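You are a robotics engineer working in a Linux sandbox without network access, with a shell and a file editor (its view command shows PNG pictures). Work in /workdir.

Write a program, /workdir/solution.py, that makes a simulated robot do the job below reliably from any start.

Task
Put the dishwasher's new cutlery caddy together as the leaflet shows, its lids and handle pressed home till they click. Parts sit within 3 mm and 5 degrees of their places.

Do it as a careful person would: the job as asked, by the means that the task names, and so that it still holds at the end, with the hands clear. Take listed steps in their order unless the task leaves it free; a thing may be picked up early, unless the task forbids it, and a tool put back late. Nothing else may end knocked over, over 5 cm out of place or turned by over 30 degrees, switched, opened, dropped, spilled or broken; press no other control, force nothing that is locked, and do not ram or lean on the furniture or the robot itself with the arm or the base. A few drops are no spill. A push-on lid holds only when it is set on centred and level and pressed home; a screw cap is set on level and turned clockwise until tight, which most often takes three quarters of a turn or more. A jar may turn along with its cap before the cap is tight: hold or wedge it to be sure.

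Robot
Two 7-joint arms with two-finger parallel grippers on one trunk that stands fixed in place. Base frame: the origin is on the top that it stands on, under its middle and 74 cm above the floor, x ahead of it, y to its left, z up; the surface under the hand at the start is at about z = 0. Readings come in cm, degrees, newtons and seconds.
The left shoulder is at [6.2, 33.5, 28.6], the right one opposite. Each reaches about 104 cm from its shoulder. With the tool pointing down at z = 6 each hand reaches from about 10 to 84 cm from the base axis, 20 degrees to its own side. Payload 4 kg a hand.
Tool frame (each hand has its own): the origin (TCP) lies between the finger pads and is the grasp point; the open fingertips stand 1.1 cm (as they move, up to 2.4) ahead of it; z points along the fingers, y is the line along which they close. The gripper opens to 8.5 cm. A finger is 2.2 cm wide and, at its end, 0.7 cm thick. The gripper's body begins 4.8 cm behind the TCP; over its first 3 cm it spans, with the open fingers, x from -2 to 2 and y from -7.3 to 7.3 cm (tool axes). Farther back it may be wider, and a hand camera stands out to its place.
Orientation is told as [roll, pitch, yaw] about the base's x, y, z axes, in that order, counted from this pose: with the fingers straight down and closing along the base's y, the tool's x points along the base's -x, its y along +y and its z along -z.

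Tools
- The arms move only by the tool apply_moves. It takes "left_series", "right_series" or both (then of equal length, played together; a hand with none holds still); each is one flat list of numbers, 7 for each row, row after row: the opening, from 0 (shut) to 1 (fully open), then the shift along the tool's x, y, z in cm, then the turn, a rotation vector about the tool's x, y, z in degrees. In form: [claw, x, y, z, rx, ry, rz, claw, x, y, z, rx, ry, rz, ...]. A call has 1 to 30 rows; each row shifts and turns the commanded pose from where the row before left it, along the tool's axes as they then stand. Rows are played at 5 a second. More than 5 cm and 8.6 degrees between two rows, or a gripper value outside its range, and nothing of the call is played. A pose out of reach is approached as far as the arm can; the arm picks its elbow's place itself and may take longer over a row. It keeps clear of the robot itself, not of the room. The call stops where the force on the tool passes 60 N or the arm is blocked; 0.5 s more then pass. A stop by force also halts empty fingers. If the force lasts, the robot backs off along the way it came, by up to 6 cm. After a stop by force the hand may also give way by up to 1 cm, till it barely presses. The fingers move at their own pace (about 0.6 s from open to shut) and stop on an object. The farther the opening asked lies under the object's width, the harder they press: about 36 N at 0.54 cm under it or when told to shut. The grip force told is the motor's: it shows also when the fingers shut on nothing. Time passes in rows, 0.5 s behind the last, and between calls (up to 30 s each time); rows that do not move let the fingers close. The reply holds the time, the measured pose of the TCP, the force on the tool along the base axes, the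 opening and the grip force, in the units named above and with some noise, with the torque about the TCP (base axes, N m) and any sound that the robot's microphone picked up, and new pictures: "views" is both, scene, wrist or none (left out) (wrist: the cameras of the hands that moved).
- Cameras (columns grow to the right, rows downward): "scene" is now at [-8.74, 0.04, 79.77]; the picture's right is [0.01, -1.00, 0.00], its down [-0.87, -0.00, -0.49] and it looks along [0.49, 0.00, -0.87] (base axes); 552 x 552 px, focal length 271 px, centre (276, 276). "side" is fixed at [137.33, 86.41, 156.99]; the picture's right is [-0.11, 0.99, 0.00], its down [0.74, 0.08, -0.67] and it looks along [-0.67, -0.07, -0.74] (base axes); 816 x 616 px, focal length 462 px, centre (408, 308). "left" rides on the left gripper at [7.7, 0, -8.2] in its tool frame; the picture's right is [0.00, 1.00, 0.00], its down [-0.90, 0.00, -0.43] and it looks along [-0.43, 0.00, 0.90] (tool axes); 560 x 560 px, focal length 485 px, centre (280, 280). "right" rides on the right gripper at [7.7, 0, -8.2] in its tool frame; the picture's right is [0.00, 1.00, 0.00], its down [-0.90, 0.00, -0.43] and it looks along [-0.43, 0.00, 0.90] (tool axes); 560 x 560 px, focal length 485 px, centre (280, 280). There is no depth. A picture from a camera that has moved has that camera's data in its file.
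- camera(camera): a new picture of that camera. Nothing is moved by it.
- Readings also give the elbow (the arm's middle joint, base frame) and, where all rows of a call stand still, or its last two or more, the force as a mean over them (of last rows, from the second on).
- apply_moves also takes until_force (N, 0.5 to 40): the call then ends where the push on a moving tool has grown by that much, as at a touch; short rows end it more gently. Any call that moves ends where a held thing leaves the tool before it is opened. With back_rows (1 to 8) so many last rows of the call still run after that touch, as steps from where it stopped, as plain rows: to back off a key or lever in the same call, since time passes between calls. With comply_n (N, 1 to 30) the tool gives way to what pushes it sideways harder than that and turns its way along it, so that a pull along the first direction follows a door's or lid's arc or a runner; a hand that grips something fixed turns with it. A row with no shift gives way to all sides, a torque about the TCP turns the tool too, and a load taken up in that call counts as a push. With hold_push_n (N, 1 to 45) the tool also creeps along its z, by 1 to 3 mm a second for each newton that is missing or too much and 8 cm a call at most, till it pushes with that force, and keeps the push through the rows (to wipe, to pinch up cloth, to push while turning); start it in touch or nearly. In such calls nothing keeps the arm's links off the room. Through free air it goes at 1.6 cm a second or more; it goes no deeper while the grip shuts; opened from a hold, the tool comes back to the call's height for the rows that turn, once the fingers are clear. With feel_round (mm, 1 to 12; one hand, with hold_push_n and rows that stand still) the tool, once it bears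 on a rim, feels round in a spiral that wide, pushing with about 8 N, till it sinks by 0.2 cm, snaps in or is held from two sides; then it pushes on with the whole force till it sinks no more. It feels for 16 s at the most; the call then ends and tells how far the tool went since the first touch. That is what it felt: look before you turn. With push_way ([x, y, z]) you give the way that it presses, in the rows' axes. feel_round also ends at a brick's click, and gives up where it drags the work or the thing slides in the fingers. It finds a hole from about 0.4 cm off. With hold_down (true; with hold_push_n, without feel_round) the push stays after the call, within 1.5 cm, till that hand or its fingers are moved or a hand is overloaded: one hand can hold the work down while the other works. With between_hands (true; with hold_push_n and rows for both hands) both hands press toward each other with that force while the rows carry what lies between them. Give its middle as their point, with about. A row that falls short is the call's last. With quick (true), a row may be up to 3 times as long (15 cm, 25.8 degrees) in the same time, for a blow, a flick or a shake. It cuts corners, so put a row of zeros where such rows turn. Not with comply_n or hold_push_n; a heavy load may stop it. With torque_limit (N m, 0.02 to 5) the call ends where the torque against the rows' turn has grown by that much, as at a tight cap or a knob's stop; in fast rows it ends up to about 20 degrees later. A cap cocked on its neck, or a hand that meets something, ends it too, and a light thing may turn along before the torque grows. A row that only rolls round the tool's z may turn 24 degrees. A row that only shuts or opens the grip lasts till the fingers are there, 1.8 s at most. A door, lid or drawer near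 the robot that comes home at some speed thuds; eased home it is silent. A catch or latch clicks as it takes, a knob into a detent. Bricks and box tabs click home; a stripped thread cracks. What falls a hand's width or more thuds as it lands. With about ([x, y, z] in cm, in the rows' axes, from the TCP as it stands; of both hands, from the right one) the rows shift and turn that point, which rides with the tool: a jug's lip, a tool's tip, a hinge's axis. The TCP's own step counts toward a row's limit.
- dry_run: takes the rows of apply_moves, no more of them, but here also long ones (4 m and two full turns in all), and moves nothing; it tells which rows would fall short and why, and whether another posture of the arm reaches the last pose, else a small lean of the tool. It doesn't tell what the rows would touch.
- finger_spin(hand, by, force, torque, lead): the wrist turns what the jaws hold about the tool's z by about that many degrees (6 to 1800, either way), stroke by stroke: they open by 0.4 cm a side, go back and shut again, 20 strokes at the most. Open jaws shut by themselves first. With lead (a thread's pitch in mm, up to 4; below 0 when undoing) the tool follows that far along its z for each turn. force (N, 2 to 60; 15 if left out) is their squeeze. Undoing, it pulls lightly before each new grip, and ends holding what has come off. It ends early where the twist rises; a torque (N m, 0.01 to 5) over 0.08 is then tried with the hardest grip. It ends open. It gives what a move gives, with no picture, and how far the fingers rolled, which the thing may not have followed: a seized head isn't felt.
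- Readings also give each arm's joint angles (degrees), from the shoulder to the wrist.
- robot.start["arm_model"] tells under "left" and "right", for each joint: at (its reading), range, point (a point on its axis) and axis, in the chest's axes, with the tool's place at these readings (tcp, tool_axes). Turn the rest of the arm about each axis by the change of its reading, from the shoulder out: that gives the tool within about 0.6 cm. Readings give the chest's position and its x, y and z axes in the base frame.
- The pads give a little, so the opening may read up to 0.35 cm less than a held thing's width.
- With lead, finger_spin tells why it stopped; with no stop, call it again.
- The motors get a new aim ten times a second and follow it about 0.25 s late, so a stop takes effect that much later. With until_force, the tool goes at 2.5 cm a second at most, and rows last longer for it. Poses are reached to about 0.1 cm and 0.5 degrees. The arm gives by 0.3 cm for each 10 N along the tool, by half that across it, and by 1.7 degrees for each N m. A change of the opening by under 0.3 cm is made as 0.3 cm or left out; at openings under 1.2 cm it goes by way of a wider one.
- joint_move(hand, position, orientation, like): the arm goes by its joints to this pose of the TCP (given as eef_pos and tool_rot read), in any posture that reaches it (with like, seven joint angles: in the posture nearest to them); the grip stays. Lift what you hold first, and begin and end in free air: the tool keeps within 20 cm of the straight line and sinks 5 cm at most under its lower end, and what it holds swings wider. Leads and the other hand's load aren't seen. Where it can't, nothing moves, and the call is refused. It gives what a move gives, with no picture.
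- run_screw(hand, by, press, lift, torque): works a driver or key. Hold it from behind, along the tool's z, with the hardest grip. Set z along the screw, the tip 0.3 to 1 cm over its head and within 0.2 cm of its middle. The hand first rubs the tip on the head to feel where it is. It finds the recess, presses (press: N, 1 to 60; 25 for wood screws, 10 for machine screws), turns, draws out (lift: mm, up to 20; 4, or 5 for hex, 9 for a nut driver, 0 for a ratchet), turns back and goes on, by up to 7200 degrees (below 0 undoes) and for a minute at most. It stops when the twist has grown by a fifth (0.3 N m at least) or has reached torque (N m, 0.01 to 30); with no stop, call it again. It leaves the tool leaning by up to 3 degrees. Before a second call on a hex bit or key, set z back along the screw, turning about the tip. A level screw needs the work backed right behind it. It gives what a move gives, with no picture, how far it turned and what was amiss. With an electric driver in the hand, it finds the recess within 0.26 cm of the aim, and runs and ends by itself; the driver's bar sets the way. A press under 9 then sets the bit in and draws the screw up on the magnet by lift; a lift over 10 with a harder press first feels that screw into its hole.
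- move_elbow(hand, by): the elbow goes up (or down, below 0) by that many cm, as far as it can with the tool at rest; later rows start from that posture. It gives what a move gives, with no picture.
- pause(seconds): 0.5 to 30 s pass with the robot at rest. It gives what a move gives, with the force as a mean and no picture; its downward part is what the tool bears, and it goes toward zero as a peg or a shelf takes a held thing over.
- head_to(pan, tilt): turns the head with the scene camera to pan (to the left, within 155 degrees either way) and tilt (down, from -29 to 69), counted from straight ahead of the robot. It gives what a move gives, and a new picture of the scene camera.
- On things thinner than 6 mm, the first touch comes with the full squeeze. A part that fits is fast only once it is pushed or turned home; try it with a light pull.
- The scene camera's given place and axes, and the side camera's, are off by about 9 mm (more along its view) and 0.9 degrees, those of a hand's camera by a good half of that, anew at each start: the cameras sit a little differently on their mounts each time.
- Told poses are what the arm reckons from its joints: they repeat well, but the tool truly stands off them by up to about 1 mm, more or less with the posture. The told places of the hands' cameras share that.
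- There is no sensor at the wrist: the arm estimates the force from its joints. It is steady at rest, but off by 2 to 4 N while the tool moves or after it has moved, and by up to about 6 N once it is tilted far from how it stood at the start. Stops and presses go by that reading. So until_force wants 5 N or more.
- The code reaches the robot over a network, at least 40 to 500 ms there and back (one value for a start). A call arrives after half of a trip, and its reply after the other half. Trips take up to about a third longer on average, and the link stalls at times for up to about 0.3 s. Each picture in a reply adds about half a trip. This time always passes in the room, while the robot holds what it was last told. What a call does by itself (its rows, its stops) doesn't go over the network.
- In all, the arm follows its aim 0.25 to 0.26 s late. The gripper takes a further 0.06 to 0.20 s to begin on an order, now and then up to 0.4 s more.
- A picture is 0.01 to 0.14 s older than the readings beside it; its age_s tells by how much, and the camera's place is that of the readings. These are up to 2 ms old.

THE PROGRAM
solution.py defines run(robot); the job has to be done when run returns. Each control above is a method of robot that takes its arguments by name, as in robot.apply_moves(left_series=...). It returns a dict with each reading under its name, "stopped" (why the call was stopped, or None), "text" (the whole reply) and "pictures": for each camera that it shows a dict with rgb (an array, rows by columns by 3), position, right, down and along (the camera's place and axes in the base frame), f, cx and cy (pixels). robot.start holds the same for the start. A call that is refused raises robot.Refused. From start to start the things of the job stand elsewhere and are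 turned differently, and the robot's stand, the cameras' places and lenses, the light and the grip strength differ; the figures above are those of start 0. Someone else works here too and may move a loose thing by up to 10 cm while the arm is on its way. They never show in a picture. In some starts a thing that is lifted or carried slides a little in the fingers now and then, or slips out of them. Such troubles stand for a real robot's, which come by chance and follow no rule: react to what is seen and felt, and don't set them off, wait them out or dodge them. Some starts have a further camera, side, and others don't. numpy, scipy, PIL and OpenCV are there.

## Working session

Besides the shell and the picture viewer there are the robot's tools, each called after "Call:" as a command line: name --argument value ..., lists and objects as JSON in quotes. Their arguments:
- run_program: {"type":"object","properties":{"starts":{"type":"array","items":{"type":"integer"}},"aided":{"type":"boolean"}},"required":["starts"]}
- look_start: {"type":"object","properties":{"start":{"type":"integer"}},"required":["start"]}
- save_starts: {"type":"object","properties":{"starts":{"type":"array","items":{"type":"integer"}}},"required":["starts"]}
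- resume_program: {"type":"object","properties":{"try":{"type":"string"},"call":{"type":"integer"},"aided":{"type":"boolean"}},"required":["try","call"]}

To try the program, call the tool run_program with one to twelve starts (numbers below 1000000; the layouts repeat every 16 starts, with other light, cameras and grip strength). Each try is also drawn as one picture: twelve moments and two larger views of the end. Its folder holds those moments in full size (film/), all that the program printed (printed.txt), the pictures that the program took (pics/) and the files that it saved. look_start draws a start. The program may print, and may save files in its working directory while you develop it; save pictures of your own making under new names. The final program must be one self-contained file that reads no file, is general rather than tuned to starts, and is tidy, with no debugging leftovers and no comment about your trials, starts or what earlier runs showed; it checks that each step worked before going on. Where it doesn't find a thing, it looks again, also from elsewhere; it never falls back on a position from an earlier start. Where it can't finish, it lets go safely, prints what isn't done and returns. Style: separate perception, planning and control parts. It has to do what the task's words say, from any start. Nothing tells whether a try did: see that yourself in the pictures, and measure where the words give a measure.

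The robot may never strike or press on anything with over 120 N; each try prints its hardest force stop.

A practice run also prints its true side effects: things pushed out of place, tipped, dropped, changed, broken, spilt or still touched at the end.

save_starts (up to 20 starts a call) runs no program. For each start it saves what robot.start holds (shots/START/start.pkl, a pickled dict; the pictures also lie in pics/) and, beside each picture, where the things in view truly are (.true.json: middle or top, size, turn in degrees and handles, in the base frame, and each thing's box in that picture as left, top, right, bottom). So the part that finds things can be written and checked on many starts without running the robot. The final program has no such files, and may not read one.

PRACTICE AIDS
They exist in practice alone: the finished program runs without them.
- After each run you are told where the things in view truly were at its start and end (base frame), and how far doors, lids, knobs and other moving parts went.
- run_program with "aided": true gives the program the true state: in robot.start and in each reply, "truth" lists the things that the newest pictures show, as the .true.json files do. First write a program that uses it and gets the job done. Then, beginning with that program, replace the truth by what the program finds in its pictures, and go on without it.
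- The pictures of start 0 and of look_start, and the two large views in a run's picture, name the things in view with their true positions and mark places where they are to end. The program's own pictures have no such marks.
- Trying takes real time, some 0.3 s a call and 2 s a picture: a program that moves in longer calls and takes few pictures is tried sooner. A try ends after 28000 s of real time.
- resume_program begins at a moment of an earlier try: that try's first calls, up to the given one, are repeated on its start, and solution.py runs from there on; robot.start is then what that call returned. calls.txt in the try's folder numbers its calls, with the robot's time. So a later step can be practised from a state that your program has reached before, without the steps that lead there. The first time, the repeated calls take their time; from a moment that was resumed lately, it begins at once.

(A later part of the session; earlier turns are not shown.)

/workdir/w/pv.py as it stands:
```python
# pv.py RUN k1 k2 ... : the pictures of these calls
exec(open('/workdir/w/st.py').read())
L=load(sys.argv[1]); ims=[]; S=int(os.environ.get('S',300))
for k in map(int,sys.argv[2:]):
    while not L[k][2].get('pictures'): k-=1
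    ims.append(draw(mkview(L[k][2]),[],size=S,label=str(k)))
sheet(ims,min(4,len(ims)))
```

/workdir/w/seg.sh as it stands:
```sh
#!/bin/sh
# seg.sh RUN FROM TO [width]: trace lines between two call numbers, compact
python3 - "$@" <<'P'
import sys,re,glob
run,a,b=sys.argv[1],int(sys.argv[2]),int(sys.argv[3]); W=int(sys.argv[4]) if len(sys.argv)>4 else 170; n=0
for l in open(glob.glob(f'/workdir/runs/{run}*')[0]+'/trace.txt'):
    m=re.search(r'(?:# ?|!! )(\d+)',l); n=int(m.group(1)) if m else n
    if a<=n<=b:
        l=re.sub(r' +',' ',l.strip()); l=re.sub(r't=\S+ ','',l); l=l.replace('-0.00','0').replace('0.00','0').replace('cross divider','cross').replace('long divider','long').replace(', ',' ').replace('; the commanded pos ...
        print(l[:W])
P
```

```bash
cd /workdir; w/seg.sh 041_start5 275 420 150 | grep -v fit_nearby | head -30; echo; w/seg.sh 041_start10 283 420 190 | grep -v fit_nearby | head -70
```

```text
#275 refine shell 0.93/377 at[36.00 5.09 10.26] h-0.5 t0.0
#275 fit[seated] blue lid 0.93/172 d[-0.04 -0.02 -0.11 0.09 0.01 0.15] at[33.03 2.14 10.45]
== blue lid [-2.90 2.95 0.30] # 275 t 562.2 real 802
-- work # 275
#277 refine blue lid 0.97/229 at[38.50 47.10 1.37] h1.9 t12.6
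#277 take left grasp[0.0 0.0 2.6] z[0.0 -0.0 -1.0] w0.5 d1.3 sk0.0 FINAL at[39 48 4] dir[-0.0 -0.2 -1.0]
#278 fit[take] blue lid 0.95/417 d[0 0 0.02 0 -0.11 0.02] at[38.50 47.11 1.39]
#278 fit[take] blue lid 0.95/188 d[0 0 0 0 0 0] at[38.50 47.12 1.39]
#280 push([0 0 -2.30],8) free l [38.31 47.69 3.81] rot[12.5 -1.0 -177.9] F[0.4 0.4 0.2] o=2.03
#281 centre err[0 0.05] rot[0.2 -0.4 -0.2] l [38.53 47.72 3.83] rot[12.4 -1.0 -177.9] F[-0.4 2.1 -1.1] o=2.0
#282 opening(0.0) l [38.53 47.73 3.84] rot[12.4 -1.0 -177.9] F[-0.4 1.7 0.0] o=0.47
#283 lift(4.0) l [38.54 47.73 7.88] rot[12.4 -1.0 -177.8] F[0.8 0.9 -1.1] o=0.47 | true [38.6 47.3 5.8] yaw 92.0 tilt 12 rel [0.08 -0.02 2.12]
>> STRESS drop at row 13 of 18 [33 8 19]
Trouble: the blue lid slipped out of the fingers
-- review # 286
#287 lift(7.4) l [33.16 8.10 25.99] rot[-0.1 -0.5 179.9] F[0.0 1.4 -1.6] o=0.0
#289 refine shell 0.86/362 at[36.00 5.08 10.26] h-0.5 t0.0
#289 fit[seated] blue lid 0.21/142 d[-0.14 -0.01 0 0 0 -0.07] at[32.99 8.04 10.56]
#291 refine blue lid 0.71/102 at[42.80 18.47 1.79] h1.5 t14.4
>> #299 locate[hunt] of 342 0.75/320 mid[40.25 16.01 11.25] h-0 t12 | true [40.2 15.9 11.3] yaw 91.0 tilt 13
>> #309 locate[study] of 513 0.71/507 mid[40.22 16.00 11.39] h-0 t12 | true [40.2 15.9 11.3] yaw 91.0 tilt 13
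>> #319 locate[hunt] of 528 0.84/471 mid[40.19 16.01 11.43] h-0 t12 | true [40.2 15.9 11.3] yaw 91.0 tilt 13
>> #329 locate[study] of 525 0.77/525 mid[40.21 16.01 11.38] h-0 t13 | true [40.2 15.9 11.3] yaw 91.0 tilt 13
#331 refine blue lid 0.76/56 at[46.15 23.68 2.61] h77.0 t5.5
>> #339 locate[hunt] of 240 0.64/211 mid[40.25 16.00 11.43] h-0 t13 | true [40.2 15.9 11.3] yaw 91.0 tilt 13
>> #349 locate[study] of 500 0.68/490 mid[40.23 16.00 11.42] h-0 t13 | true [40.2 15.9 11.3] yaw 91.0 tilt 13
#351 refine blue lid 0.75/76 at[37.88 23.44 2.46] h-0.4 t9.0
>> #359 locate[hunt] of 282 0.74/214 mid[40.23 16.06 11.36] h-0 t13 | true [40.2 15.9 11.3] yaw 91.0 tilt 13
>> #369 locate[study] of 453 0.73/449 mid[40.24 16.00 11.40] h-0 t12 | true [40.2 15.9 11.3] yaw 91.0 tilt 13
#371 refine blue lid 0.79/92 at[43.25 19.49 1.52] h-88.7 t12.3

#283 push([0 0 -2.70],6) free r [32.76 -13.00 14.17] rot[-0.1 0.0 179.9] F[0.2 0.6 1.2] o=0.48 | true [32.9 -12.9 11.7] yaw -90.0 tilt 0 rel [0.14 -0.10 2.47]
#284 centre err[0 -0.01] rot[0.1 0.4 0.0] r [32.96 -13.03 14.16] rot[-0.1 0.1 179.9] F[0.0 0.2 1.1] o=0.48 | true [33.1 -13.0 11.7] yaw -90.0 tilt 0 rel [0.13 -0.03 2.46]
#285 push([0 0 -1.32],6) HIT r [33.02 -13.00 13.45] rot[-0.1 0.0 179.9] F[0.5 1.1 0.5] o=0.48 | true [33.2 -12.9 11.0] yaw -90.0 tilt 0 rel [0.18 -0.10 2.45]
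!! 286 630.0 stopped in row 9 (right hand): the force on the tool changed by as much as was asked; the commanded pose now lies on the row's line as far along as the tool got {'heard': 'snap'
#286 push([0 0 -4.00],25) HIT r [32.94 -13.05 13.32] rot[-0.1 0.0 179.9] F[-0.9 0.2 1.6] o=0.48 | true [33.1 -13.0 10.9] yaw -90.0 tilt 0 rel [0.16 -0.05 2.42]
#288 opening(2.0) r [33.00 -12.99 13.31] rot[-0.1 0.0 179.9] F[0.4 0.8 0.6] o=2.0
#289 lift(5.0) r [32.96 -13.07 18.33] rot[-0.1 0.0 179.9] F[1.1 0.2 -0.9] o=2.0
#291 refine shell 0.93/374 at[36.05 -10.07 10.36] h-0.0 t0.0
#291 fit[seated] blue lid 0.90/113 d[-0.03 -0.01 -0.12 0.09 -0.01 -0.03] at[33.12 -13.02 10.55]
== blue lid [-2.90 2.95 0.30] # 291 t 640.0 real 882
-- work # 291
>> #302 locate[study] of 577 0.73/577 mid[48.50 6.96 1.14] h94 t167 | true [48.4 7.0 1.2] yaw 4.0 tilt 168
Trouble: the blue lid lies otherwise than it seemed
-- review # 302
#303 lift(8.9) l [53.73 6.56 26.05] rot[-0.3 0.1 147.6] F[-0.2 -1.9 1.0] o=8.52
#305 refine shell 0.97/369 at[36.00 -10.11 10.38] h-0.3 t0.0
-- work # 305
>> #314 locate[study] of 667 0.77/667 mid[48.47 6.98 1.06] h94 t168 | true [48.4 7.0 1.2] yaw 4.0 tilt 168
>> #316 take left grasp[0.0 0.3 -1.2] z[0.0 -0.4 0.9] w5.7 d1.4 sk0 at[48 7 2] dir[-0.2 -0.0 -1.0]
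#317 fit[take] blue lid 0.78/852 d[-0.01 0.04 -0.05 -0.11 -0.20 0.04] at[48.43 6.97 1.46]
#317 fit[take] blue lid 0.84/275 d[0 0 -0.02 0 0 0.01] at[48.42 6.98 1.48]
#319 centre err[0.03 -0.02] rot[0.0 -0.1 0.1] l [48.86 6.99 4.43] rot[-0.3 9.9 3.6] F[-1.7 -0.3 0.6] o=7.51
#320 push([-0.42 -0.03 -2.36],8) free l [48.48 6.89 2.23] rot[-0.2 9.8 3.6] F[-0.3 0.6 3.9] o=7.57
!! 325 707.5 stopped in row 1 (left hand): the held thing left the tool {}
#327 opening(0.0) l [48.57 7.10 2.82] rot[0.0 9.6 3.5] F[0.5 -2.2 0.2] o=5.16
#328 opening(7.5) l [48.57 7.11 2.82] rot[0.0 9.6 3.5] F[0.6 -1.9 0.2] o=7.51
Trouble: the blue lid is not in the fingers
-- review # 329
#330 lift(12.9) l [50.31 7.18 25.97] rot[-0.5 10.0 3.9] F[-0.1 -1.9 -0.1] o=7.51
#332 refine shell 0.97/369 at[36.06 -10.04 10.37] h-0.2 t0.0
#332 fit[seated] blue lid 0.19/113 d[-0.09 -0.10 0.01 0 0.01 -0.52] at[33.08 -7.18 10.68]
#334 refine blue lid 0.85/220 at[48.40 7.12 1.61] h-86.7 t16.6
>> hunted # 334 upright mid[48.30 7.12 1.95] h-87 t17 | true [48.4 7.1 1.2] yaw 3.0 tilt 168
-- work # 334
#339 refine blue lid 0.67/210 at[48.21 7.20 2.07] h3.5 t12.4
Trouble: the blue lid is not where it was
-- review # 339
#340 lift(12.3) r [44.52 9.22 25.99] rot[16.8 0.1 -86.7] F[1.6 0.4 -1.0] o=8.52
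#341 lift(4.0) r [44.51 9.27 29.95] rot[16.7 0.1 -86.6] F[1.0 0.0 -2.0] o=8.52
untwist right [58.0 29.0 6.0 71.9 10.5 68.7 37.5]
#344 refine shell 0.96/361 at[36.02 -10.09 10.34] h-0.0 t0.0
#344 fit[seated] blue lid 0.15/113 d[-0.13 -0.14 0 0 0.02 -0.12] at[32.99 -7.28 10.64]
#348 refine blue lid 0.76/226 at[48.40 7.13 0.81] h-87.0 t10.7
#350 refine blue lid 0.70/215 at[47.51 6.87 0.85] h4.0 t14.9
>> hunted # 350 upright mid[48.46 7.16 1.16] h-87 t11 | true [48.4 7.1 1.2] yaw 3.0 tilt 168
-- work # 350
#352 refine blue lid 0.72/210 at[48.27 7.07 1.63] h-86.9 t8.4
#352 take left grasp[-0.0 -0.6 2.7] z[0.0 0.3 -1.0] w3.1 d1.3 sk0.0 FINAL at[47 7 4] dir[0.4 0.0 -0.9]
#353 fit[take] blue lid 0.68/429 d[0.02 0.03 0 1.40 -0.08 0.11] at[48.29 7.05 1.63]
#353 fit[take] blue lid 0.76/219 d[0.01 0.01 0.01 0 0 0] at[48.30 7.05 1.64]
#355 push([0 0 -2.30],8) free l [47.32 6.94 4.42] rot[-0.2 27.9 -176.8] F[-2.2 -0.9 6.3] o=4.64
#357 centre err[0.05 -0.05] rot[-0.1 0.3 -0.3] l [47.30 6.94 4.42] rot[-0.1 28.1 -176.7] F[0.9 -1.7 6.5] o=4.64
#358 opening(0.0) l [47.08 7.08 4.15] rot[-0.4 28.0 -176.8] F[-1.1 -1.0 -0.5] o=0.0
#359 opening(4.6) l [47.11 7.07 4.16] rot[-0.3 28.1 -176.8] F[-0.3 -0.8 -0.5] o=4.64
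Trouble: the blue lid is not in the fingers
-- review # 360
#361 lift(10.9) l [47.25 7.04 25.93] rot[-0.3 28.1 -176.8] F[-1.5 -2.8 -1.5] o=4.64
#362 lift(4.1) l [47.28 7.04 30.03] rot[-0.3 28.1 -176.8] F[-0.6 -2.0 -0.7] o=4.64
untwist left [57.7 12.3 15.8 101.1 22.1 49.3 -58.1]
#365 refine shell 0.71/369 at[36.03 -10.04 10.38] h-0.2 t0.0
#365 fit[seated] blue lid 0.14/113 d[-0.10 -0.10 0.01 0 0.01 -0.30] at[33.04 -7.18 10.69]
>> #375 locate[hunt] of 0 none
>> #385 locate[hunt] of 3 none
>> #395 locate[hunt] of 39 none
>> #405 locate[hunt] of 9 none
>> #415 locate[hunt] of 2 none
```

```bash
cd /workdir; cat src/f_control.py
```

```text
# ----------------------------------------------------------------------------------------------
# Control: the arms
# ----------------------------------------------------------------------------------------------

class Trouble(Exception):
    """A step did not go as planned."""


class Unreachable(Trouble):
    """An arm has no free way to where it should go."""


class Astray(Trouble):
    """A part is not where it should be. It comes with the pose at which it was last known."""

    def __init__(self, part, how):
        super().__init__(f"the {part.shape.name} {how}")
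        self.part = part


class Hand:
    """One arm. It keeps track of the commanded pose and turns poses into rows."""

    AIM_STEP = 0.1      # the arm follows its aim in steps of this size

    def __init__(self, robot, side):
        self.robot, self.side = robot, side
        model = robot.start["arm_model"][side]
        self.shoulder = np.add(robot.start["chest position"], model["point"][1])
        self.joint_sense = np.sign(model["axis"][0][2])
        self.load = None        # the held part, with its pose in the tool's frame
        self.grasp = None       # and how it is held
        self.mount = np.eye(4)  # how the camera sits off its told place
        self.offset = np.zeros(3)   # and by how much the tool does, going by the other hand
        self.claw = 8.5         # the commanded opening
        self.clicks = 0         # how often something was heard to click home
        self._read(robot.start)
        self.aim = self.pose

    def _read(self, reply):
        self.pose = frame(reply[self.side + "_eef_pos"] + self.offset)
        turn = Rotation.from_euler("xyz", reply[self.side + "_tool_rot"], degrees=True)
        self.pose[:3, :3] = turn.as_matrix() @ np.diag([-1.0, 1.0, -1.0])
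        self.opening = reply[self.side + "_opening"]
        self.joints = reply[self.side + "_joint angles"]
        self.clicks += sum(str(reply.get("heard")).count(word) for word in ("snap", "click"))
        if reply["stopped"] or any("out of reach" in key for key in reply):
            self.aim = self.pose
        if self.load and ("left the tool" in str(reply["stopped"]) or self.opening < 0.94 * self.grasp.width - 0.2):
            part, self.load = self.load.moved(self.pose), None
            raise Astray(part, "slipped out of the fingers")

    def correct(self, mount, offset):
        """Takes on a calibration."""
        self.pose, self.aim = (shifted(pose, *(offset - self.offset)) for pose in (self.pose, self.aim))
        self.mount, self.offset = mount, offset

    def _rows(self, poses, step, turn_step=8.5):
        """The rows that lead from the commanded pose through these poses."""
        rows, here = [], self.aim
        for pose in poses:
            shift, turn = pose[:3, 3] - here[:3, 3], turn_between(here, pose)
            count = int(max(1, np.ceil(np.linalg.norm(shift) / step), np.ceil(np.linalg.norm(turn) / turn_step)))
            for _ in range(count):
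                rows.append([*(shift @ here[:3, :3] / count), *(turn / count)])
                here = here @ frame(rows[-1][:3], rows[-1][3:])
        return rows

    def _series(self, rows):
        return {self.side + "_series": [float(value) for row in rows for value in (min(1, self.claw / 8.5), *row)]}

    def _play(self, rows, picture=False, **options):
        """Plays rows until they end or are stopped, and returns the last reply."""
        while True:
            batch, rows = rows[:30], rows[30:]
            views = "wrist" if picture and not rows else "none"
            reply = self.robot.apply_moves(views=views, **self._series(batch), **options)
            for row in batch:
                self.aim = self.aim @ frame(row[:3], row[3:])
            self._read(reply)
            if not rows or self.aim is self.pose:
                return reply

    def move(self, poses, step=4.9, look=False, rest=True):
        """Goes through the poses in free air and comes to rest. With look, returns the view from there."""
        reply = self._play(self._rows(poses + poses[-1:] * (2 if look else int(rest)), step), picture=look)
        if reply["stopped"] or distance(self.pose, poses[-1]) > 2.5 or (look and not reply["pictures"]):
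            self.take_posture(self.joints)
            raise Trouble(f"the {self.side} arm did not get to its goal ({reply['stopped'] or 'out of reach'})")
        return self._view(reply["pictures"][self.side]) if look else None

    def _view(self, picture):
        axes = np.column_stack([picture["right"], picture["down"], picture["along"]])
        position = self.pose[:3, 3] + axes @ CAMERA_IN_TOOL[:3, :3].T @ CAMERA_IN_TOOL[:3, 3]
        fingers = [box.grown(0.15).moved(self.pose) for box in finger_boxes(self.opening)]
        return View({**picture, "position": position}, self.mount, fingers)

    def centre(self, goal, point):
        """Corrects sideways until a point that rides with the tool is as near to its place as it gets."""
        for _ in range(3):
            steps = np.round((place(goal, point) - place(self.pose, point))[:2] / self.AIM_STEP / 1.1)
            if not steps.any():
                break
            self.move([shifted(self.aim, *(steps * self.AIM_STEP))])

    def push(self, shift, force=6.0, step=0.5):
        """Goes straight by at most this shift, and tells whether something pushed back that hard."""
        return bool(self._play(self._rows([shifted(self.aim, *shift)], step), until_force=force)["stopped"])

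    def lower(self, depth, force=6.0, step=0.5):
        return self.push(-depth * UP, force, step)

    def bear_down(self, force):
        """Creeps straight down until the tool pushes with this force."""
        self._play(self._rows([self.aim] * 15, 1.0), hold_push_n=force, push_way=(-self.aim[2, :3]).tolist())
        self.aim = shifted(self.pose, z=-0.03 * force)

    def lift(self, height, step=1.5):
        self._play(self._rows([shifted(self.aim, z=height)], step))

    def back_off(self, by):
        self._play(self._rows([backed(self.aim, by)], 1.5))

    def relax(self):
        """Takes the downward push off the tool."""
        self.lift(max(0.0, self.pose[2, 3] - self.aim[2, 3]), step=0.5)

    def untwist(self):
        """Brings the arm into the posture with its elbow up and its joints in mid-range."""
        bearing, upper, elbow, _, bend, turn = posture(self.shoulder, self.pose)
        self.take_posture([bearing * self.joint_sense, upper, 0, elbow, 0, bend, turn * self.joint_sense])

    def take_posture(self, like):
        """Makes the present pose the commanded one, with the joints as near to the given angles as they can be."""
        angles = Rotation.from_matrix(self.pose[:3, :3] @ np.diag([-1, 1, -1])).as_euler("xyz", degrees=True)
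        with contextlib.suppress(self.robot.Refused):
            reply = self.robot.joint_move(hand=self.side, position=(self.pose[:3, 3] - self.offset).tolist(),
                                          orientation=angles.tolist(), like=[float(angle) for angle in like])
            self.aim = self.pose
            self._read(reply)

    def set_opening(self, opening):
        self.claw = opening
        self._play(self._rows([self.aim], 1.0))

    def shut_in_place(self, width):
        """Closes on something that lies on the ground, drawing back by as much as the fingertips advance."""
        for opening in np.arange(self.claw - 0.4, max(width - 0.9, 1.2), -0.4):
            advance, self.claw = finger_reach(opening) - finger_reach(self.opening), opening
            self.back_off(advance)
            if self.opening > opening + 0.25:
                break
        self.set_opening(0)

    def hold(self, shape, grip, grasp):
        """Takes note of a part in the fingers, with its pose in the tool's frame."""
        self.load, self.grasp = Part(shape, grip), replace(grasp, pose=inverse(grip))

    def release(self):
        self.load = None
        self.set_opening(self.grasp.opening)

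    def reaches(self, poses):
        rows = self._rows(poses[::-(len(poses) // 25 + 1)][::-1], 100.0, 170.0)
        try:
            return self.side + " hand would fall short" not in self.robot.dry_run(**self._series(rows))
        except self.robot.Refused:
            return False

    def boxes(self):
        return hand_boxes(max(self.opening, self.claw)) + (self.load.boxes() if self.load else [])


class Arms:
    """Both arms. Mostly one works while the other waits at the side."""

    HIGH = 29.0         # from this height of the tool on, an arm may change its posture

    def __init__(self, robot):
        self.hands = [Hand(robot, "left"), Hand(robot, "right")]
        self.bench = Bench([hand.shoulder for hand in self.hands])
        self.out = list(self.hands)

    def other(self, hand):
        return self.hands[1 - self.hands.index(hand)]

    def holder(self):
        return next((hand for hand in self.hands if hand.load), None)

    def obstacles(self, hand):
        other = self.other(hand)
        return self.bench.obstacles() + [box.moved(other.pose) for box in other.boxes()]

    def other_arm(self, hand):
        return limbs(self.other(hand).shoulder, self.other(hand).pose)

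    def use(self, hand):
        """Makes room for one hand, or with None parks both. An empty hand gives way to one with a part first."""
        if self.holder() in self.out and self.holder() is not hand and distance(*(h.pose for h in self.hands)) < 40:
            hand = None
        for other in sorted(self.out, key=lambda other: other.load is not None):
            if other is not hand:
                self.travel(other, waiting_places(other, self.bench))
                self.out.remove(other)

    def way(self, hand, goal, onward=()):
        """A free way to a goal from which the arm also reaches some further poses, or None."""
        for poses in routes(hand.shoulder, hand.aim, goal, hand.boxes(), self.obstacles(hand)):
            if hand.reaches(poses + list(onward)):
                return poses
        return None

    def untwist(self, hand, limit):
        """Resets an arm whose upper arm has rolled further than a limit, and tells whether it did."""
        if abs(hand.joints[2]) < limit or distance(hand.pose, self.other(hand).pose) < 35:
            return False
        if hand.pose[2, 3] < self.HIGH:
            hand.lift(self.HIGH + 1 - hand.pose[2, 3], step=4)
        hand.untwist()
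        return abs(hand.joints[2]) < limit

    def ease(self, hand):
        """Takes a hand a short way out of a tight spot, if it is in one, and tells whether it did."""
        obstacles = self.obstacles(hand) + [ground(BOARD_TOP)]
        ways = escapes(hand.shoulder, hand.aim, hand.boxes(), obstacles, self.other_arm(hand))
        for poses in filter(hand.reaches, ways[:8]):
            hand.move(poses, step=2.5)
            return True
        return False

    def travel(self, hand, goals, look=False, onward=()):
        """Goes to the first of some poses that is free and in reach."""
        self.out += [] if hand in self.out else [hand]
        self.untwist(hand, np.inf if hand.load else 90)
        for _ in range(4):
            for goal in goals[:10]:
                poses = self.way(hand, goal, onward)
                if poses:
                    return hand.move(poses, look=look)
            if not (goals and (self.ease(hand) or self.untwist(hand, 20))):
                break
        raise Unreachable(f"the {hand.side} hand has no free way to its goal")

    def view_of(self, hand, point, range_, wish):
        hand.claw = 8.5
        boxes, obstacles = hand.boxes(), self.obstacles(hand) + [ground(BOARD_TOP + 3)]
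        goals = (goal for goal in viewpoints(hand.shoulder, self.other_arm(hand), np.array(point, float), range_, wish)
                 if clearance([goal], boxes, obstacles) > 2.5)
        return self.travel(hand, list(itertools.islice(goals, 10)), look=True)
```

```bash
cd /workdir; export OMP_NUM_THREADS=1; w/seg.sh 041_start9 362 485 190 | grep -v fit_nearby | head -70; S=330 python3 w/pv.py 041_start10 314 317 334 352 353 365 375 385
```

```text
>> #362 locate[hunt] of 497 0.79/410 mid[26.26 4.61 1.88] h3 t152 | true [26.2 4.7 1.9] yaw 93.0 tilt 152
>> #372 locate[study] of 713 0.71/641 mid[26.21 4.63 1.85] h-86 t153 | true [26.2 4.7 1.9] yaw 93.0 tilt 152
>> hunted # 372 fallen mid[26.21 4.63 1.85] h-86 t153 | true [26.2 4.7 1.9] yaw 93.0 tilt 152
-- work # 372
>> #387 locate[study] of 831 0.77/791 mid[26.22 4.56 1.77] h3 t151 | true [26.2 4.7 1.9] yaw 93.0 tilt 152
Trouble: the orange lid lies otherwise than it seemed
-- review # 387
#388 lift(8.0) r [26.54 10.24 26.04] rot[-0.3 0.1 -117.9] F[1.2 0.7 -2.5] o=8.53
#390 refine shell 0.96/314 at[36.02 -0.03 10.27] h-0.1 t0.0
-- work # 390
>> #405 locate[study] of 867 0.74/829 mid[26.22 4.63 1.80] h3 t152 | true [26.2 4.7 1.9] yaw 93.0 tilt 152
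>> #407 take left grasp[-0.1 3.8 -0.4] z[0.4 -0.9 0.0] w0.8 d1.4 sk-22 at[26 2 5] dir[0.3 0.6 -0.7]
#408 fit[take] orange lid 0.74/900 d[0 -0.02 0.01 -0.18 -0.18 -0.05] at[26.22 4.80 2.08]
#408 fit[take] orange lid 0.61/74 d[0.03 0 -0.01 0 0 0] at[26.25 4.81 2.09]
#410 centre err[0.04 -0.04] rot[-0.1 0.0 -0.2] l [25.60 0.68 6.37] rot[-41.2 10.5 163.3] F[-2.9 -2.1 0.6] o=3.28
#411 push([0.77 1.43 -1.77],8) free l [26.39 2.12 4.60] rot[-41.2 10.5 163.3] F[-2.1 -1.0 1.6] o=3.28
#417 opening(0.0) l [26.36 1.98 4.72] rot[-41.2 10.5 163.3] F[-2.2 -1.0 0.9] o=0.99
>> #417 taken o=0.99 mid[26.22 4.64 1.78] h3 t151 | true [26.3 4.9 2.0] yaw 86.0 tilt 154
#418 push([0 0 5.00],20) free l [26.26 1.97 9.74] rot[-41.1 10.5 163.3] F[-1.5 -1.2 -0.1] o=0.99 | true [26.2 4.9 7.0] yaw 86.0 tilt 154 rel [-1.38 -0.44 3.74]
>> #431 locate[study] of 659 0.77/659 mid[33.22 19.05 20.82] h-46 t42 | true [33.2 19.1 20.9] yaw -147.0 tilt 42
>> #433 take right grasp[-0.0 0.0 2.4] z[0.0 -0.0 -1.0] w3.1 d1.3 sk0.0 FINAL at[33 18 22] dir[0.3 0.6 -0.7]
#434 fit[take] orange lid 0.75/973 d[-0.04 0.05 0.06 0.07 0.37 -0.11] at[33.33 19.26 20.65]
#434 fit[take] orange lid 0.86/292 d[-0.01 0.01 -0.02 0 0 0] at[33.33 19.28 20.64]
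#436 push([0.77 1.33 -1.71],8) free r [33.05 17.84 22.50] rot[-18.2 39.0 -147.7] F[0.7 -1.9 -2.0] o=4.61
#437 opening(0.0) r [32.83 17.93 22.62] rot[-18.4 39.1 -147.5] F[-1.6 1.4 -1.4] o=3.21
>> #437 taken o=3.21 mid[33.21 19.06 20.91] h-45 t42 | true [33.2 19.0 20.8] yaw -146.0 tilt 42
#438 opening(3.2) l [36.25 21.32 22.29] rot[69.9 -7.9 151.2] F[-0.4 3.7 -3.1] o=3.23
#443 held orange lid 0.86/80 d[0.01 0.01 0.01 -0.16 0.07 0.62]
#443 fit[hover] shell 0.96/126 d[-0.03 0.02 -0.01 0 0 0.01] at[35.99 -0.01 10.26]
#443 hover r [33.51 9.14 16.57] rot[-0.1 0.3 -90.5] F[2.4 1.3 1.8] o=3.0 | true [33.5 8.8 14.4] yaw -90.0 tilt 0 rel [-0.35 -0.01 2.17]
grip [-0.36 0.01 2.39 -0.28 -0.39 89.38] [31.8 40.9 -43.0 86.3 29.5 64.3 8.9] goal [33.11 9.20 12.96]
#445 push([0 0 -2.81],6) free r [33.56 9.22 13.85] rot[0.1 0.3 -91.1] F[3.2 -0.6 2.3] o=3.21 | true [33.5 8.9 11.4] yaw -91.0 tilt 0 rel [-0.34 -0.06 2.45]
#446 centre err[-0.01 -0.03] rot[0.2 -0.1 0.2] r [33.10 9.17 13.72] rot[-0.1 0.3 -91.0] F[2.6 -1.6 -0.3] o=3.21 | true [33.1 8.8 11.3] yaw -91.0 tilt 0 rel [-0.39 0.01 2.42]
#447 push([0 0 -1.31],6) HIT r [33.15 9.24 13.44] rot[-0.1 0.3 -91.0] F[0.5 -0.8 -1.0] o=3.21 | true [33.1 8.9 11.0] yaw -91.0 tilt 0 rel [-0.36 -0.04 2.44]
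#449 push([0 0 -1.34],6) HIT r [32.68 9.21 13.48] rot[0.2 0.8 -90.7] F[2.8 0.8 0.1] o=3.21 | true [32.7 8.9 11.0] yaw -90.0 tilt 1 rel [-0.35 0.01 2.48]
#451 push([0 0 -1.38],6) HIT r [32.58 9.10 13.44] rot[0.2 0.5 -90.8] F[0.0 1.1 0.7] o=3.21 | true [32.6 8.8 11.0] yaw -90.0 tilt 1 rel [-0.32 0.01 2.44]
>> not entered # 451
#454 held orange lid 0.87/85 d[0 -0.01 -0.29 -0.67 0 -0.17]
#454 fit[hover] shell 0.49/124 d[-0.04 -0.09 0.02 0 0.01 0.96] at[35.96 -0.09 10.28]
Trouble: the caddy has moved
-- review # 454
#455 lift(9.6) r [33.16 9.09 26.03] rot[-0.2 0.1 -90.8] F[1.7 2.0 0.1] o=3.21 | true [33.1 8.7 23.6] yaw -90.0 tilt 1 rel [-0.40 -0.05 2.43]
#460 refine shell 0.97/319 at[35.55 -0.11 10.30] h1.3 t0.0
>> #470 locate[study] of 160 0.71/158 mid[40.68 -25.04 24.78] h0 t3 | true [40.6 -25.0 24.6] yaw -179.0 tilt 1
>> grip checked grasp[0.2 0.0 2.7] z[0.0 -0.0 -1.0] w0.5 d1.3 sk0.0 FINAL
-- work # 470
#475 held orange lid 0.72/101 d[-0.14 0 -0.22 0.02 0.97 0.28]
#475 fit[hover] shell 0.90/108 d[0.04 -0.02 -0.02 0 0 -0.26] at[35.59 -0.12 10.28]
#475 hover r [32.63 8.58 16.69] rot[0.3 1.8 -178.6] F[-0.8 1.4 -0.8] o=3.21 | true [32.3 8.6 14.3] yaw -178.0 tilt 1 rel [-0.41 -0.04 2.38]
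grip [-0.47 0 2.86 0.03 -3.21 -0.28] [41.3 35.1 -27.3 89.2 19.9 59.8 -73.0] goal [32.83 8.67 13.46]
#477 push([0 0 -2.43],6) free r [32.86 8.61 14.25] rot[0.3 2.8 -179.1] F[1.2 0.7 0.8] o=3.21 | true [32.5 8.6 11.8] yaw -179.0 tilt 2 rel [-0.48 -0.01 2.43]
#478 centre err[-0.02 0.01] rot[-0.3 -0.4 -0.1] r [32.83 8.70 14.28] rot[0.3 2.8 -179.1] F[1.2 0.2 1.2] o=3.21 | true [32.5 8.7 11.8] yaw -179.0 tilt 2 rel [-0.45 -0.02 2.47]
#479 push([0 0 -1.46],6) HIT r [32.80 8.71 13.48] rot[0.3 2.7 -179.2] F[0.1 0.4 2.8] o=3.21 | true [32.5 8.7 11.0] yaw -179.0 tilt 1 rel [-0.42 0 2.47]
!! 480 1165.3 stopped in row 14 (right hand): the force on the tool changed by as much as was asked; the commanded pose now lies on the row's line as far along as the tool got {'heard': 'sna
#480 push([0 0 -4.00],25) HIT r [32.80 8.71 12.99] rot[0.1 2.9 -179.0] F[1.6 0.2 0.4] o=3.21 | true [32.4 8.7 10.9] yaw -179.0 tilt 0 rel [-0.51 0 2.07]
#482 opening(2.0) r [32.80 8.72 12.99] rot[0.1 2.9 -179.1] F[1.7 0.8 -0.7] o=3.21
#483 lift(5.0) r [32.77 8.75 17.97] rot[-0.3 2.6 -179.2] F[0.6 0.8 -5.1] o=3.21
#485 refine shell 0.86/300 at[35.10 0.63 10.27] h0.2 t0.0
#485 fit[seated] orange lid 0.76/137 d[-0.02 -0.07 0.04 -0.15 0.11 0.17] at[32.14 9.40 10.61]
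== handle [0 0 7.70] # 485 t 1173.7 real 1570
-- work # 485
```

View /workdir/w/a.png

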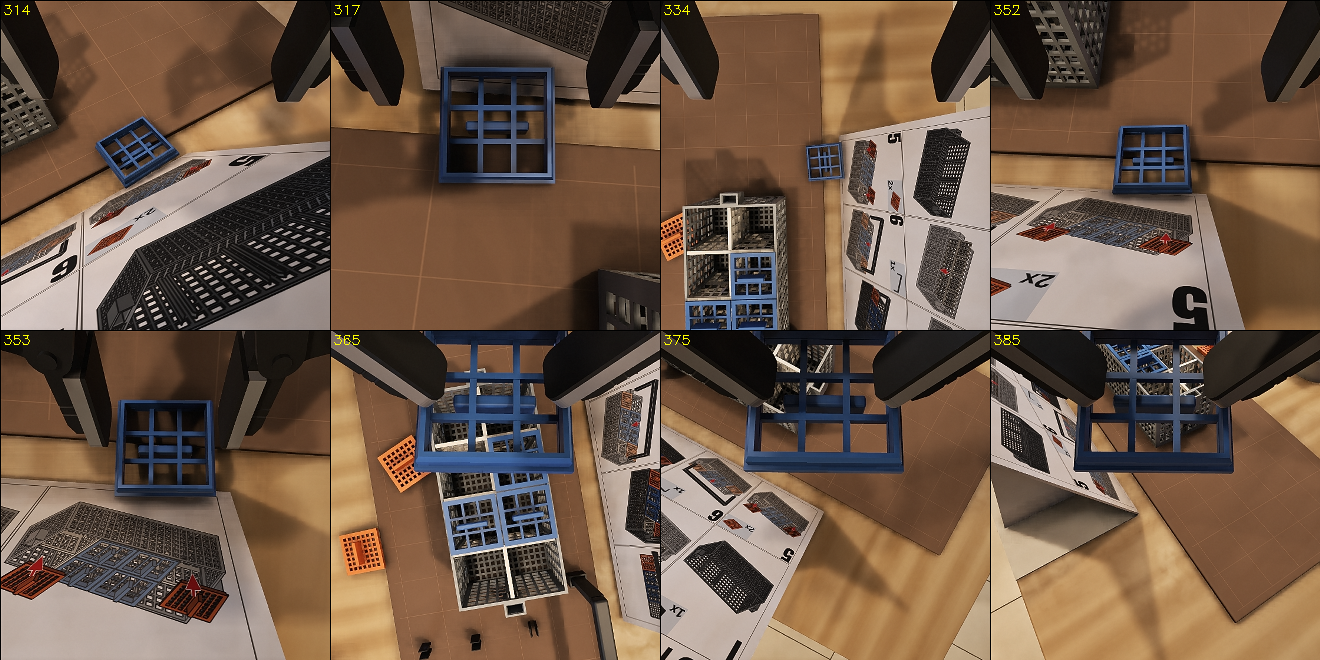

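```bash
cd /workdir; cat w/sub.py; cat src/a_geometry.py | sed -n 1,165p; grep -h -B8 "taken o=[45]" runs/*/trace.txt | grep -E "take (l|r)|taken" | grep -A1 "w5\.[678]" | grep -v "^--" | cut -c1-110 | tail -30
```

```text
def sub(f,a,b,n=1):
    f='/workdir/src/'+f if '/' not in f else f
    s=open(f).read(); assert a in s,(f,a); open(f,'w').write(s.replace(a,b) if n==0 else s.replace(a,b,n))
def cut(f,a,b,new):
    f='/workdir/src/'+f if '/' not in f else f
    s=open(f).read(); i=s.index(a); j=s.index(b,i) if b else len(s); open(f,'w').write(s[:i]+new+s[j:])
A,B,C,P,K,S,J='a_geometry.py','b_models.py','c_perception.py','e_planning.py','f_control.py','g_scout.py','h_job.py'
"""Puts the cutlery caddy together in the order of its leaflet.

The long divider, the three cross dividers, the four blue lids, the two orange lids and the handle
are found in pictures, measured again in the fingers, set in by touch and checked.
Lengths are in cm, angles in degrees and forces in newtons; poses are 4 x 4 matrices in the base frame.
"""
import contextlib
import copy
import functools
import itertools
from dataclasses import dataclass, field, replace

import cv2
import numpy as np
from scipy import ndimage
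from scipy.optimize import least_squares
from scipy.spatial.transform import Rotation


# ----------------------------------------------------------------------------------------------
# Geometry
# ----------------------------------------------------------------------------------------------

def frame(shift=(0, 0, 0), turn=(0, 0, 0)):
    """The pose with this origin and this rotation vector."""
    pose = np.eye(4)
    pose[:3, :3] = cv2.Rodrigues(np.radians(np.array(turn, float)))[0]
    pose[:3, 3] = shift
    return pose


def inverse(pose):
    back = np.eye(4)
    back[:3, :3] = pose[:3, :3].T
    back[:3, 3] = -pose[:3, :3].T @ pose[:3, 3]
    return back


def place(pose, points):
    return np.asarray(points, float) @ pose[:3, :3].T + pose[:3, 3]


def shifted(pose, x=0.0, y=0.0, z=0.0):
    """The pose moved along the base axes."""
    return frame((x, y, z)) @ pose


def at_height(pose, z):
    return shifted(pose, z=z - pose[2, 3])


def backed(tool, by):
    """The tool's pose drawn back along its fingers."""
    return tool @ frame((0, 0, -by))


def turn_between(first, second):
    """The rotation vector from one pose to the other, in the first one's axes."""
    return Rotation.from_matrix(first[:3, :3].T @ second[:3, :3]).as_rotvec(degrees=True)


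def angle_between(first, second):
    return float(np.degrees(np.arccos(np.clip((np.sum(first[:3, :3] * second[:3, :3]) - 1) / 2, -1, 1))))


def distance(first, second):
    return float(np.linalg.norm(first[:3, 3] - second[:3, 3]))


def heading(pose):
    return float(np.degrees(np.arctan2(pose[1, 0], pose[0, 0])))


def tilt(pose):
    return float(np.degrees(np.arccos(np.clip(pose[2, 2], -1, 1))))


def wrapped(angle, period=360.0):
    return (angle + period / 2) % period - period / 2


def unit(vector):
    return np.asarray(vector, float) / np.linalg.norm(vector)


def from_axes(y, z, origin=(0, 0, 0)):
    """The pose with this y axis and a z axis as near to the given one as it can be."""
    x = unit(np.cross(y, z))
    pose = frame(origin)
    pose[:3, :3] = np.column_stack([x, unit(y), np.cross(x, unit(y))])
    return pose


def swung(start, end, pivot):
    """The least turn about a point that takes one direction into another."""
    axis = np.cross(start, end)
    angle = np.degrees(np.arctan2(np.linalg.norm(axis), np.dot(start, end)))
    return frame(pivot, angle * axis / (np.linalg.norm(axis) + 1e-12)) @ frame(-np.asarray(pivot))


def level(pose):
    """The upright pose with the same origin and heading."""
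    return frame(pose[:3, 3], (0, 0, heading(pose)))


def turned_like(pose, other):
    """Of a part's two ways round, the one nearer to another pose."""
    return min(pose, pose @ frame(turn=(0, 0, 180)), key=lambda way: angle_between(way, other))


@dataclass
class Box:
    pose: np.ndarray
    half: np.ndarray

    @staticmethod
    def spanning(xs, ys, zs):
        ends = np.array([xs, ys, zs], float)
        return Box(frame(ends.mean(1)), np.ptp(ends, axis=1) / 2)

    def moved(self, pose):
        return Box(pose @ self.pose, self.half)

    def grown(self, margin):
        return Box(self.pose, self.half + margin)

    def crossing(self, start, ray):
        """How far along each ray from a point it enters the box, and how far it leaves it."""
        back = inverse(self.pose)
        start, ray = place(back, start), np.asarray(ray, float) @ back[:3, :3].T
        ray[np.abs(ray) < 1e-9] = 1e-9
        one, other = (-self.half - start) / ray, (self.half - start) / ray
        return np.minimum(one, other).max(-1), np.maximum(one, other).min(-1)

    def hides(self, eye, points):
        """Whether the box stands between the eye and each point."""
        enters, leaves = self.crossing(eye, points - eye)
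        return (enters < leaves) & (leaves > 0) & (enters < 0.998)

    def contains(self, points):
        return (np.abs(place(inverse(self.pose), points)) < self.half).all(-1)

    def corners(self):
        return place(self.pose, self.half * list(itertools.product((-1, 1), repeat=3)))


def corners_of(boxes):
    return np.vstack([box.corners() for box in boxes])


def clearance(poses, boxes, obstacles):
    """The least gap, up to 5, between the obstacles and some boxes that ride through these poses."""
    moving = (np.array(poses)[:, None] @ np.array([box.pose for box in boxes])).reshape(-1, 1, 4, 4)
    seen = (np.array([inverse(box.pose) for box in obstacles]) @ moving).reshape(-1, 4, 4)
    own = np.tile([box.half for box in boxes], (len(poses), 1)).repeat(len(obstacles), 0)
    other = np.tile([box.half for box in obstacles], (len(moving), 1))
    offsets, edges = seen[:, :3, 3:], seen[:, :3, :3] * own[:, None]
    near = (np.abs(offsets[..., 0]) - other - np.abs(edges).sum(2)).max(1) < 5
    turned = seen[near, :3, :3].transpose(0, 2, 1)
    fixed = np.broadcast_to(np.eye(3), turned.shape)
    axes = np.concatenate([fixed, turned, np.cross(fixed[:, :, None], turned[:, None]).reshape(-1, 9, 3)], 1)
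    lengths = np.linalg.norm(axes, axis=2)
    gaps = (np.abs(axes @ offsets[near]).sum(2) - np.abs(axes @ edges[near]).sum(2)
            - (np.abs(axes) * other[near, None]).sum(2)) / np.maximum(lengths, 1e-3)
    return float(np.where(lengths > 1e-3, gaps, -np.inf).max(1).min(initial=5.0))
   >> #364 take left grasp[0.0 0.7 -1.1] z[0.0 -0.7 0.7] w5.7 d1.4 sk0  at[40 26 3] dir[0.2 0.2 -1.0]
   >> #374 taken o=5.28 mid[40.38 26.07 1.82] h-36 t152 | true [40.4, 26.1, 1.9] yaw 54.0 tilt 152
```

```bash
cd /workdir; cat w/z_trace.py w/z_stress.py; cat w/z_dev.py | head -90
```

```text
import sys as _sys
def _wrap(owner,name,after,before=None):
    f=getattr(owner,name) if owner else globals()[name]
    def g(*a,**k):
        if before: before(*a,**k)
        r=f(*a,**k)
        if after: after(r,*a,**k)
        return r
    setattr(owner,name,g) if owner else globals().__setitem__(name,g)
def _nm(h): return h.load.shape.name if h.load else None
def _tr(name,p):
    t=true_of(name,p); return f'true {t["centre"]} yaw {t["yaw"]} tilt {t["tilt"]}' if t else 'true ?'
def _mid(shape,pose):
    c=corners_of(shape.solids); return place(pose,(c.min(0)+c.max(0))/2)
def _ps(shape,pose): m=_mid(shape,pose); return f'mid{fmt(m)} h{heading(pose):.0f} t{tilt(pose):.0f} | '+_tr(shape.name,m)
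def _gs(g): return f'grasp{fmt(g.pose[:3,3],1)} z{fmt(g.pose[:3,2],1)} w{g.width:.1f} d{g.depth:.1f} sk{g.skew} {"FINAL" if g.final else ""}'
def _fit(r,shape,views,guess,*a,**k):
    c=_sys._getframe(2).f_code.co_name
    if c not in ('refine','<listcomp>','<genexpr>','best','<lambda>','fits'): print(f'      #{REC.n} fit[{c}] {shape.name} {r.support:.2f}/{r.points} d{fmt(vec(inverse(guess)@r.pose))} at{fmt(r.pose[:3,3])}')
_wrap(None,'fit_pose',_fit)
def _ref(r,shape,view,rough,*a,**k):
    if _sys._getframe(2).f_code.co_name not in ('search','<listcomp>') or r.support>.68: print(f'      #{REC.n} refine {shape.name} {r.support:.2f}/{r.points} at{fmt(r.pose[:3,3])} h{heading(r.pose):.1f} t{tilt(r.pose):.1f}')
_wrap(None,'refine',_ref)
_wrap(None,'locate',lambda r,s,v,p,*a: print(f'   >> #{REC.n} locate[{_sys._getframe(3).f_code.co_name}] of {len(p)} '+(f'{r.support:.2f}/{r.points} {_ps(s,r.pose)}' if r else 'none')))
_wrap(None,'fit_nearby',lambda r,shape,view,guess,*a: print(f'      #{REC.n} fit[hover] {shape.name} {r.support:.2f}/{r.points} d{fmt(vec(inverse(guess)@r.pose))} at{fmt(r.pose[:3,3])}'))
_wrap(Fitter,'enter',lambda r,*a: r or print('   >> not entered #',REC.n))
_wrap(None,'held_lid',lambda r,s,v,e,*c: print(f'      #{REC.n} held {s.name} {r.support:.2f}/{r.points} d{fmt(vec(inverse(e)@r.pose))}'))
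_wrap(None,'calibrate_camera',lambda r,*a: print('   mount',fmt(vec(r[0])),'shell',fmt(vec(r[1])),'misfit %.2f'%r[2],len(a[0])))
_wrap(Hand,'push',lambda r,h,d,force=6,*a,**k: show(h,f'push({fmt(d)},{force:g}) {"HIT" if r else "free"}',_nm(h)))
_wrap(Hand,'lift',lambda r,h,d,**k: d>2 and show(h,f'lift({d:.1f})',_nm(h)))
_wrap(Hand,'untwist',lambda r,h: print('   untwist',h.side,h.joints))
_wrap(Hand,'set_opening',lambda r,h,d: show(h,f'opening({d:.1f})',_nm(h)))
_wrap(Hand,'centre',lambda r,h,g,p: show(h,f'centre err{fmt((place(h.pose,p)-place(g,p))[:2])} rot{fmt(turn_between(g,h.pose),1)}',_nm(h)))
_wrap(Fitter,'hover',lambda r,s,h,*a: (show(h,'hover',_nm(h)),print('      grip',fmt(vec(h.load.pose@frame(turn=(180,0,0)))),h.joints,'goal',fmt(r[:3,3]))))
_wrap(Arms,'ease',lambda r,s,h: r and show(h,'>> eased'))
_wrap(Fitter,'tamp',lambda r,*a: r or print('   >> not flush'))
_wrap(Picker,'take',lambda r,s,h,p,g,v: (not p.upright) and print(f'   >> #{REC.n} taken o={h.opening} {_ps(p.shape,p.pose)}'),lambda s,h,p,g,v: print(f'   {"  " if p.upright else ">>"} #{REC.n} take {h.side} {_gs(g)} at{fmt((p.pose@g.entry)[:3,3],0)} dir{fmt((p.pose@g.entry)[:3,2],1)}'))
_wrap(Picker,'check_grip',lambda r,s,h: print('   >> grip checked',_gs(h.grasp)))
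_wrap(Scout,'hunt',lambda r,s,l: print('   >> hunted #',REC.n,'upright' if r.upright else 'fallen',_ps(r.shape,r.pose)))
_wrap(Scout,'survey',lambda r,s,*a: print('   survey #',REC.n,[(p.shape.name[:3],fmt(p.pose[:3,3],0)) for p in s.bench.loose]))
_pp=lambda p:p and (p.shape.name,p.pose,p.upright)
def _state(s,*a):
    _pickle.dump(dict(call=REC.n+globals().get('CALL0',0),mounts=[h.mount for h in s.arms.hands],offsets=[h.offset for h in s.arms.hands],claws=[h.claw for h in s.arms.hands],aims=[h.aim for h in s.arms.hands],loads=[(_pp(h.load),h.grasp and {k:v for k,v in h.grasp.__dict__.items() if k not in('entry','approach')}) for h in s.arms.hands],out=[h.side for h in s.arms.out],shell=s.bench.shell.pose,back=s.bench.back,clutter=s.bench.clutter[::2].repeat(2,0).astype('f2'),leaflet=s.bench.leaflet and (s.bench.leaflet.pose,s.bench.leaflet.half),fixtures=[(b.pose,b.half) for b in s.bench.fixtures],loose=[_pp(p) for p in s.bench.loose],fitted=[_pp(p) for p in s.bench.fitted],astray=_pp(s.astray),home=s.home),open(f'state{REC.n}.pkl','wb'))
_wrap(Assembly,'step',None,lambda s,shape,seat: print('==',shape.name,fmt(seat[:3,3]),'#',REC.n,'t',REC.last.get('t'),'real',round(_time.time()-_T0)))
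_T0=_time.time()
_wrap(Assembly,'step',None,lambda s,*a: REC.seen.__setitem__('step',REC.n))
_wrap(Assembly,'work',None,lambda s,*a:(_state(s),print('   -- work #',REC.n)))
_wrap(Assembly,'review',None,lambda s,*a:(_state(s),print('   -- review #',REC.n)))
_wrap(Assembly,'finish',None,lambda s:print('== FINISH',len(s.bench.fitted),'of',len(STEPS)))
def restore(robot,state):
    st=_pickle.loads(state); a=Assembly(robot); S={s.name:s for s in LOOKS}; P=lambda p:p and Part(S[p[0]],*p[1:])
    for h,o in zip(a.arms.hands,st.get('offsets',())): h.correct(h.mount,o)
    for h,m,c,aim,(l,g) in zip(a.arms.hands,st['mounts'],st['claws'],st['aims'],st['loads']): h.mount=m; h.claw=c; h.aim=aim; h.load=P(l); h.grasp=g and Grasp(**g)
    a.arms.out=[h for h in a.arms.hands if h.side in st['out']]
    a.bench.note_shell(st['shell']); a.bench.clutter=st.get('clutter',a.bench.clutter); a.bench.back=st['back']; a.bench.leaflet=st.get('leaflet') and Box(*st['leaflet']); a.bench.fixtures=[Box(*b) for b in st['fixtures']]
    a.bench.loose=[P(p) for p in st['loose']]; a.bench.fitted=[P(p) for p in st['fitted']]; a.astray=P(st['astray']); a.home=st['home']
    if a.astray: a.astray=next((p for p in a.bench.loose if distance(p.pose,a.astray.pose)<1e-6),a.astray)
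    globals()['CALL0']=st['call']
    return a
def carry_on(a,steps=1,review=True):
    for i in range(steps):
        if len(a.bench.fitted)==len(STEPS): break
        shape,seat=STEPS[len(a.bench.fitted)]
        if i: a.step(shape,seat); continue
        again=lambda: a.review(shape,seat) or a.work(shape,seat)
        print('==',shape.name,fmt(seat[:3,3]),'# 0 t 0')
        a.persist(again if review else lambda:a.work(shape,seat),again); a.bench.fitted.append(Part(shape,seat))
    a.finish()
# drops on purpose, for development: RATE[kind] = chance per first carry
_rng=np.random.default_rng(); _ST={'left':None,'step':-1}
def _arm(r,s,h,p,g):
    n=len(s.bench.fitted)
    if _ST['step']!=n and _rng.random()<RATE.get(p.shape.name.split()[-1] if 'lid' in p.shape.name else p.shape.name.split()[0],0): _ST['left']=int(_rng.integers(*ROWS)); _ST['step']=n
_wrap(Picker,'pick',_arm)
_play0=Hand._play
def _play(self,rows,picture=False,**o):
    if self.load and _ST['left'] is not None and not o:
        k=_ST['left']; _ST['left']=None; k=min(k,len(rows)-1) if k>=0 else max(2,len(rows)+k)
        if k>24: _play0(self,rows[:k-12]); rows=rows[k-12:]; k=12
        ser=[]
        for i,row in enumerate(rows[:k+2]):
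            ser+=[(self.grasp.width+.9)/8.5 if i>=k-1 else 0,*map(float,row)]; self.aim=self.aim@frame(row[:3],row[3:])
        print('   >> STRESS drop at row',k,'of',len(rows),fmt(self.aim[:3,3],0))
        self._read(self.robot.apply_moves(**{self.side+'_series':ser}))
        return _play0(self,self._rows([self.aim],1))
    return _play0(self,rows,picture,**o)
Hand._play=_play


# ================= development only =================
import pickle as _pickle, time as _time
np.set_printoptions(precision=2, suppress=True, linewidth=200)
def vec(T): return np.r_[T[:3,3],Rotation.from_matrix(T[:3,:3]).as_rotvec(degrees=True)]
def fmt(v,n=2): return '['+' '.join(f'{x:.{n}f}' for x in np.ravel(v))+']'
class Recorder:
    def __init__(s, robot):
        s._r=robot; s.start=robot.start; s.Refused=robot.Refused; s.log=[]; s.n=0; s.last=robot.start; s._keep('start',{},robot.start); s.truth=robot.start.get('truth')
        s.seen={}
    def _keep(s,name,kw,r):
        q=dict(r); q['pictures']={c:{k:v for k,v in p.items() if k!='rgb'} for c,p in (r.get('pictures') or {}).items()}
        s.log.append((name,kw,q))
    def __getattr__(s,name):
        f=getattr(s._r,name)
        def call(**kw):
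            s.n+=1
            if s.n-s.seen.get('step',0)>330: raise SystemExit('too long')
            try: r=f(**kw)
            except s.Refused as e:
                s.log.append((name,kw,{'refused':str(e)})); print('   !! refused',s.n,name,e); raise
            s._keep(name,kw,r); s.last=r
            if r.get('truth'): s.truth=r['truth']
            extra={k:v for k,v in r.items() if not k.startswith(('left_','right_','chest','head','pict','stopped')) and k not in('t','text','truth') and 'joints allow' not in k}
            if name=='dry_run' and any('fall short' in k for k in r):
                v=[str(v)[:110] for k,v in r.items() if 'fall short' in k][0]
                if s.n-s.seen.get('dry',-9)>3: print('   ?? dry',s.n,list(kw)[0][0],len(list(kw.values())[0])//7,v)
                s.seen['dry']=s.n
            if name!='dry_run' and (extra or (r.get('stopped') and 'as much as was asked' not in r['stopped'])): print('   !!',s.n,r.get('t'),r.get('stopped'),extra)
            return r
        return call
    def save(s): _pickle.dump(s.log,open('log.pkl','wb'))
REC=None
def true_of(name,p):
    c=[t for t in (REC.truth or []) if name.split()[0] in t['name'] and name.split()[-1] in t['name']]
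    return min(c,key=lambda t:np.linalg.norm(np.array(t['centre'][:2])-p[:2])) if c else None
def show(h,tag,name=None):
    s=f'   #{REC.n} t={REC.last.get("t")} {tag} {h.side[0]} {fmt(h.pose[:3,3])} rot{REC.last.get(h.side+"_tool_rot")} F{REC.last.get(h.side+"_force")} o={h.opening}'
    t=name and true_of(name,h.pose[:3,3])
    if t: s+=f' | true {t["centre"]} yaw {t["yaw"]} tilt {t["tilt"]} rel {fmt(place(inverse(h.pose),t["centre"]))}'
    print(s)
if 'run' in globals(): _run=run
def run(robot):
    global REC
    import sys, traceback
    REC=Recorder(robot); t0=_time.time(); out=sys.stdout; sys.stdout=open('trace.txt','w',buffering=1)
    try: (experiment if 'experiment' in globals() else _run)(REC)
    except BaseException as e: traceback.print_exc(file=sys.stdout); print('EXC',repr(e),file=out)
    finally: sys.stdout=out; REC.save(); print('calls',REC.n,'real',round(_time.time()-t0),'cpu',round(_time.process_time()))
```

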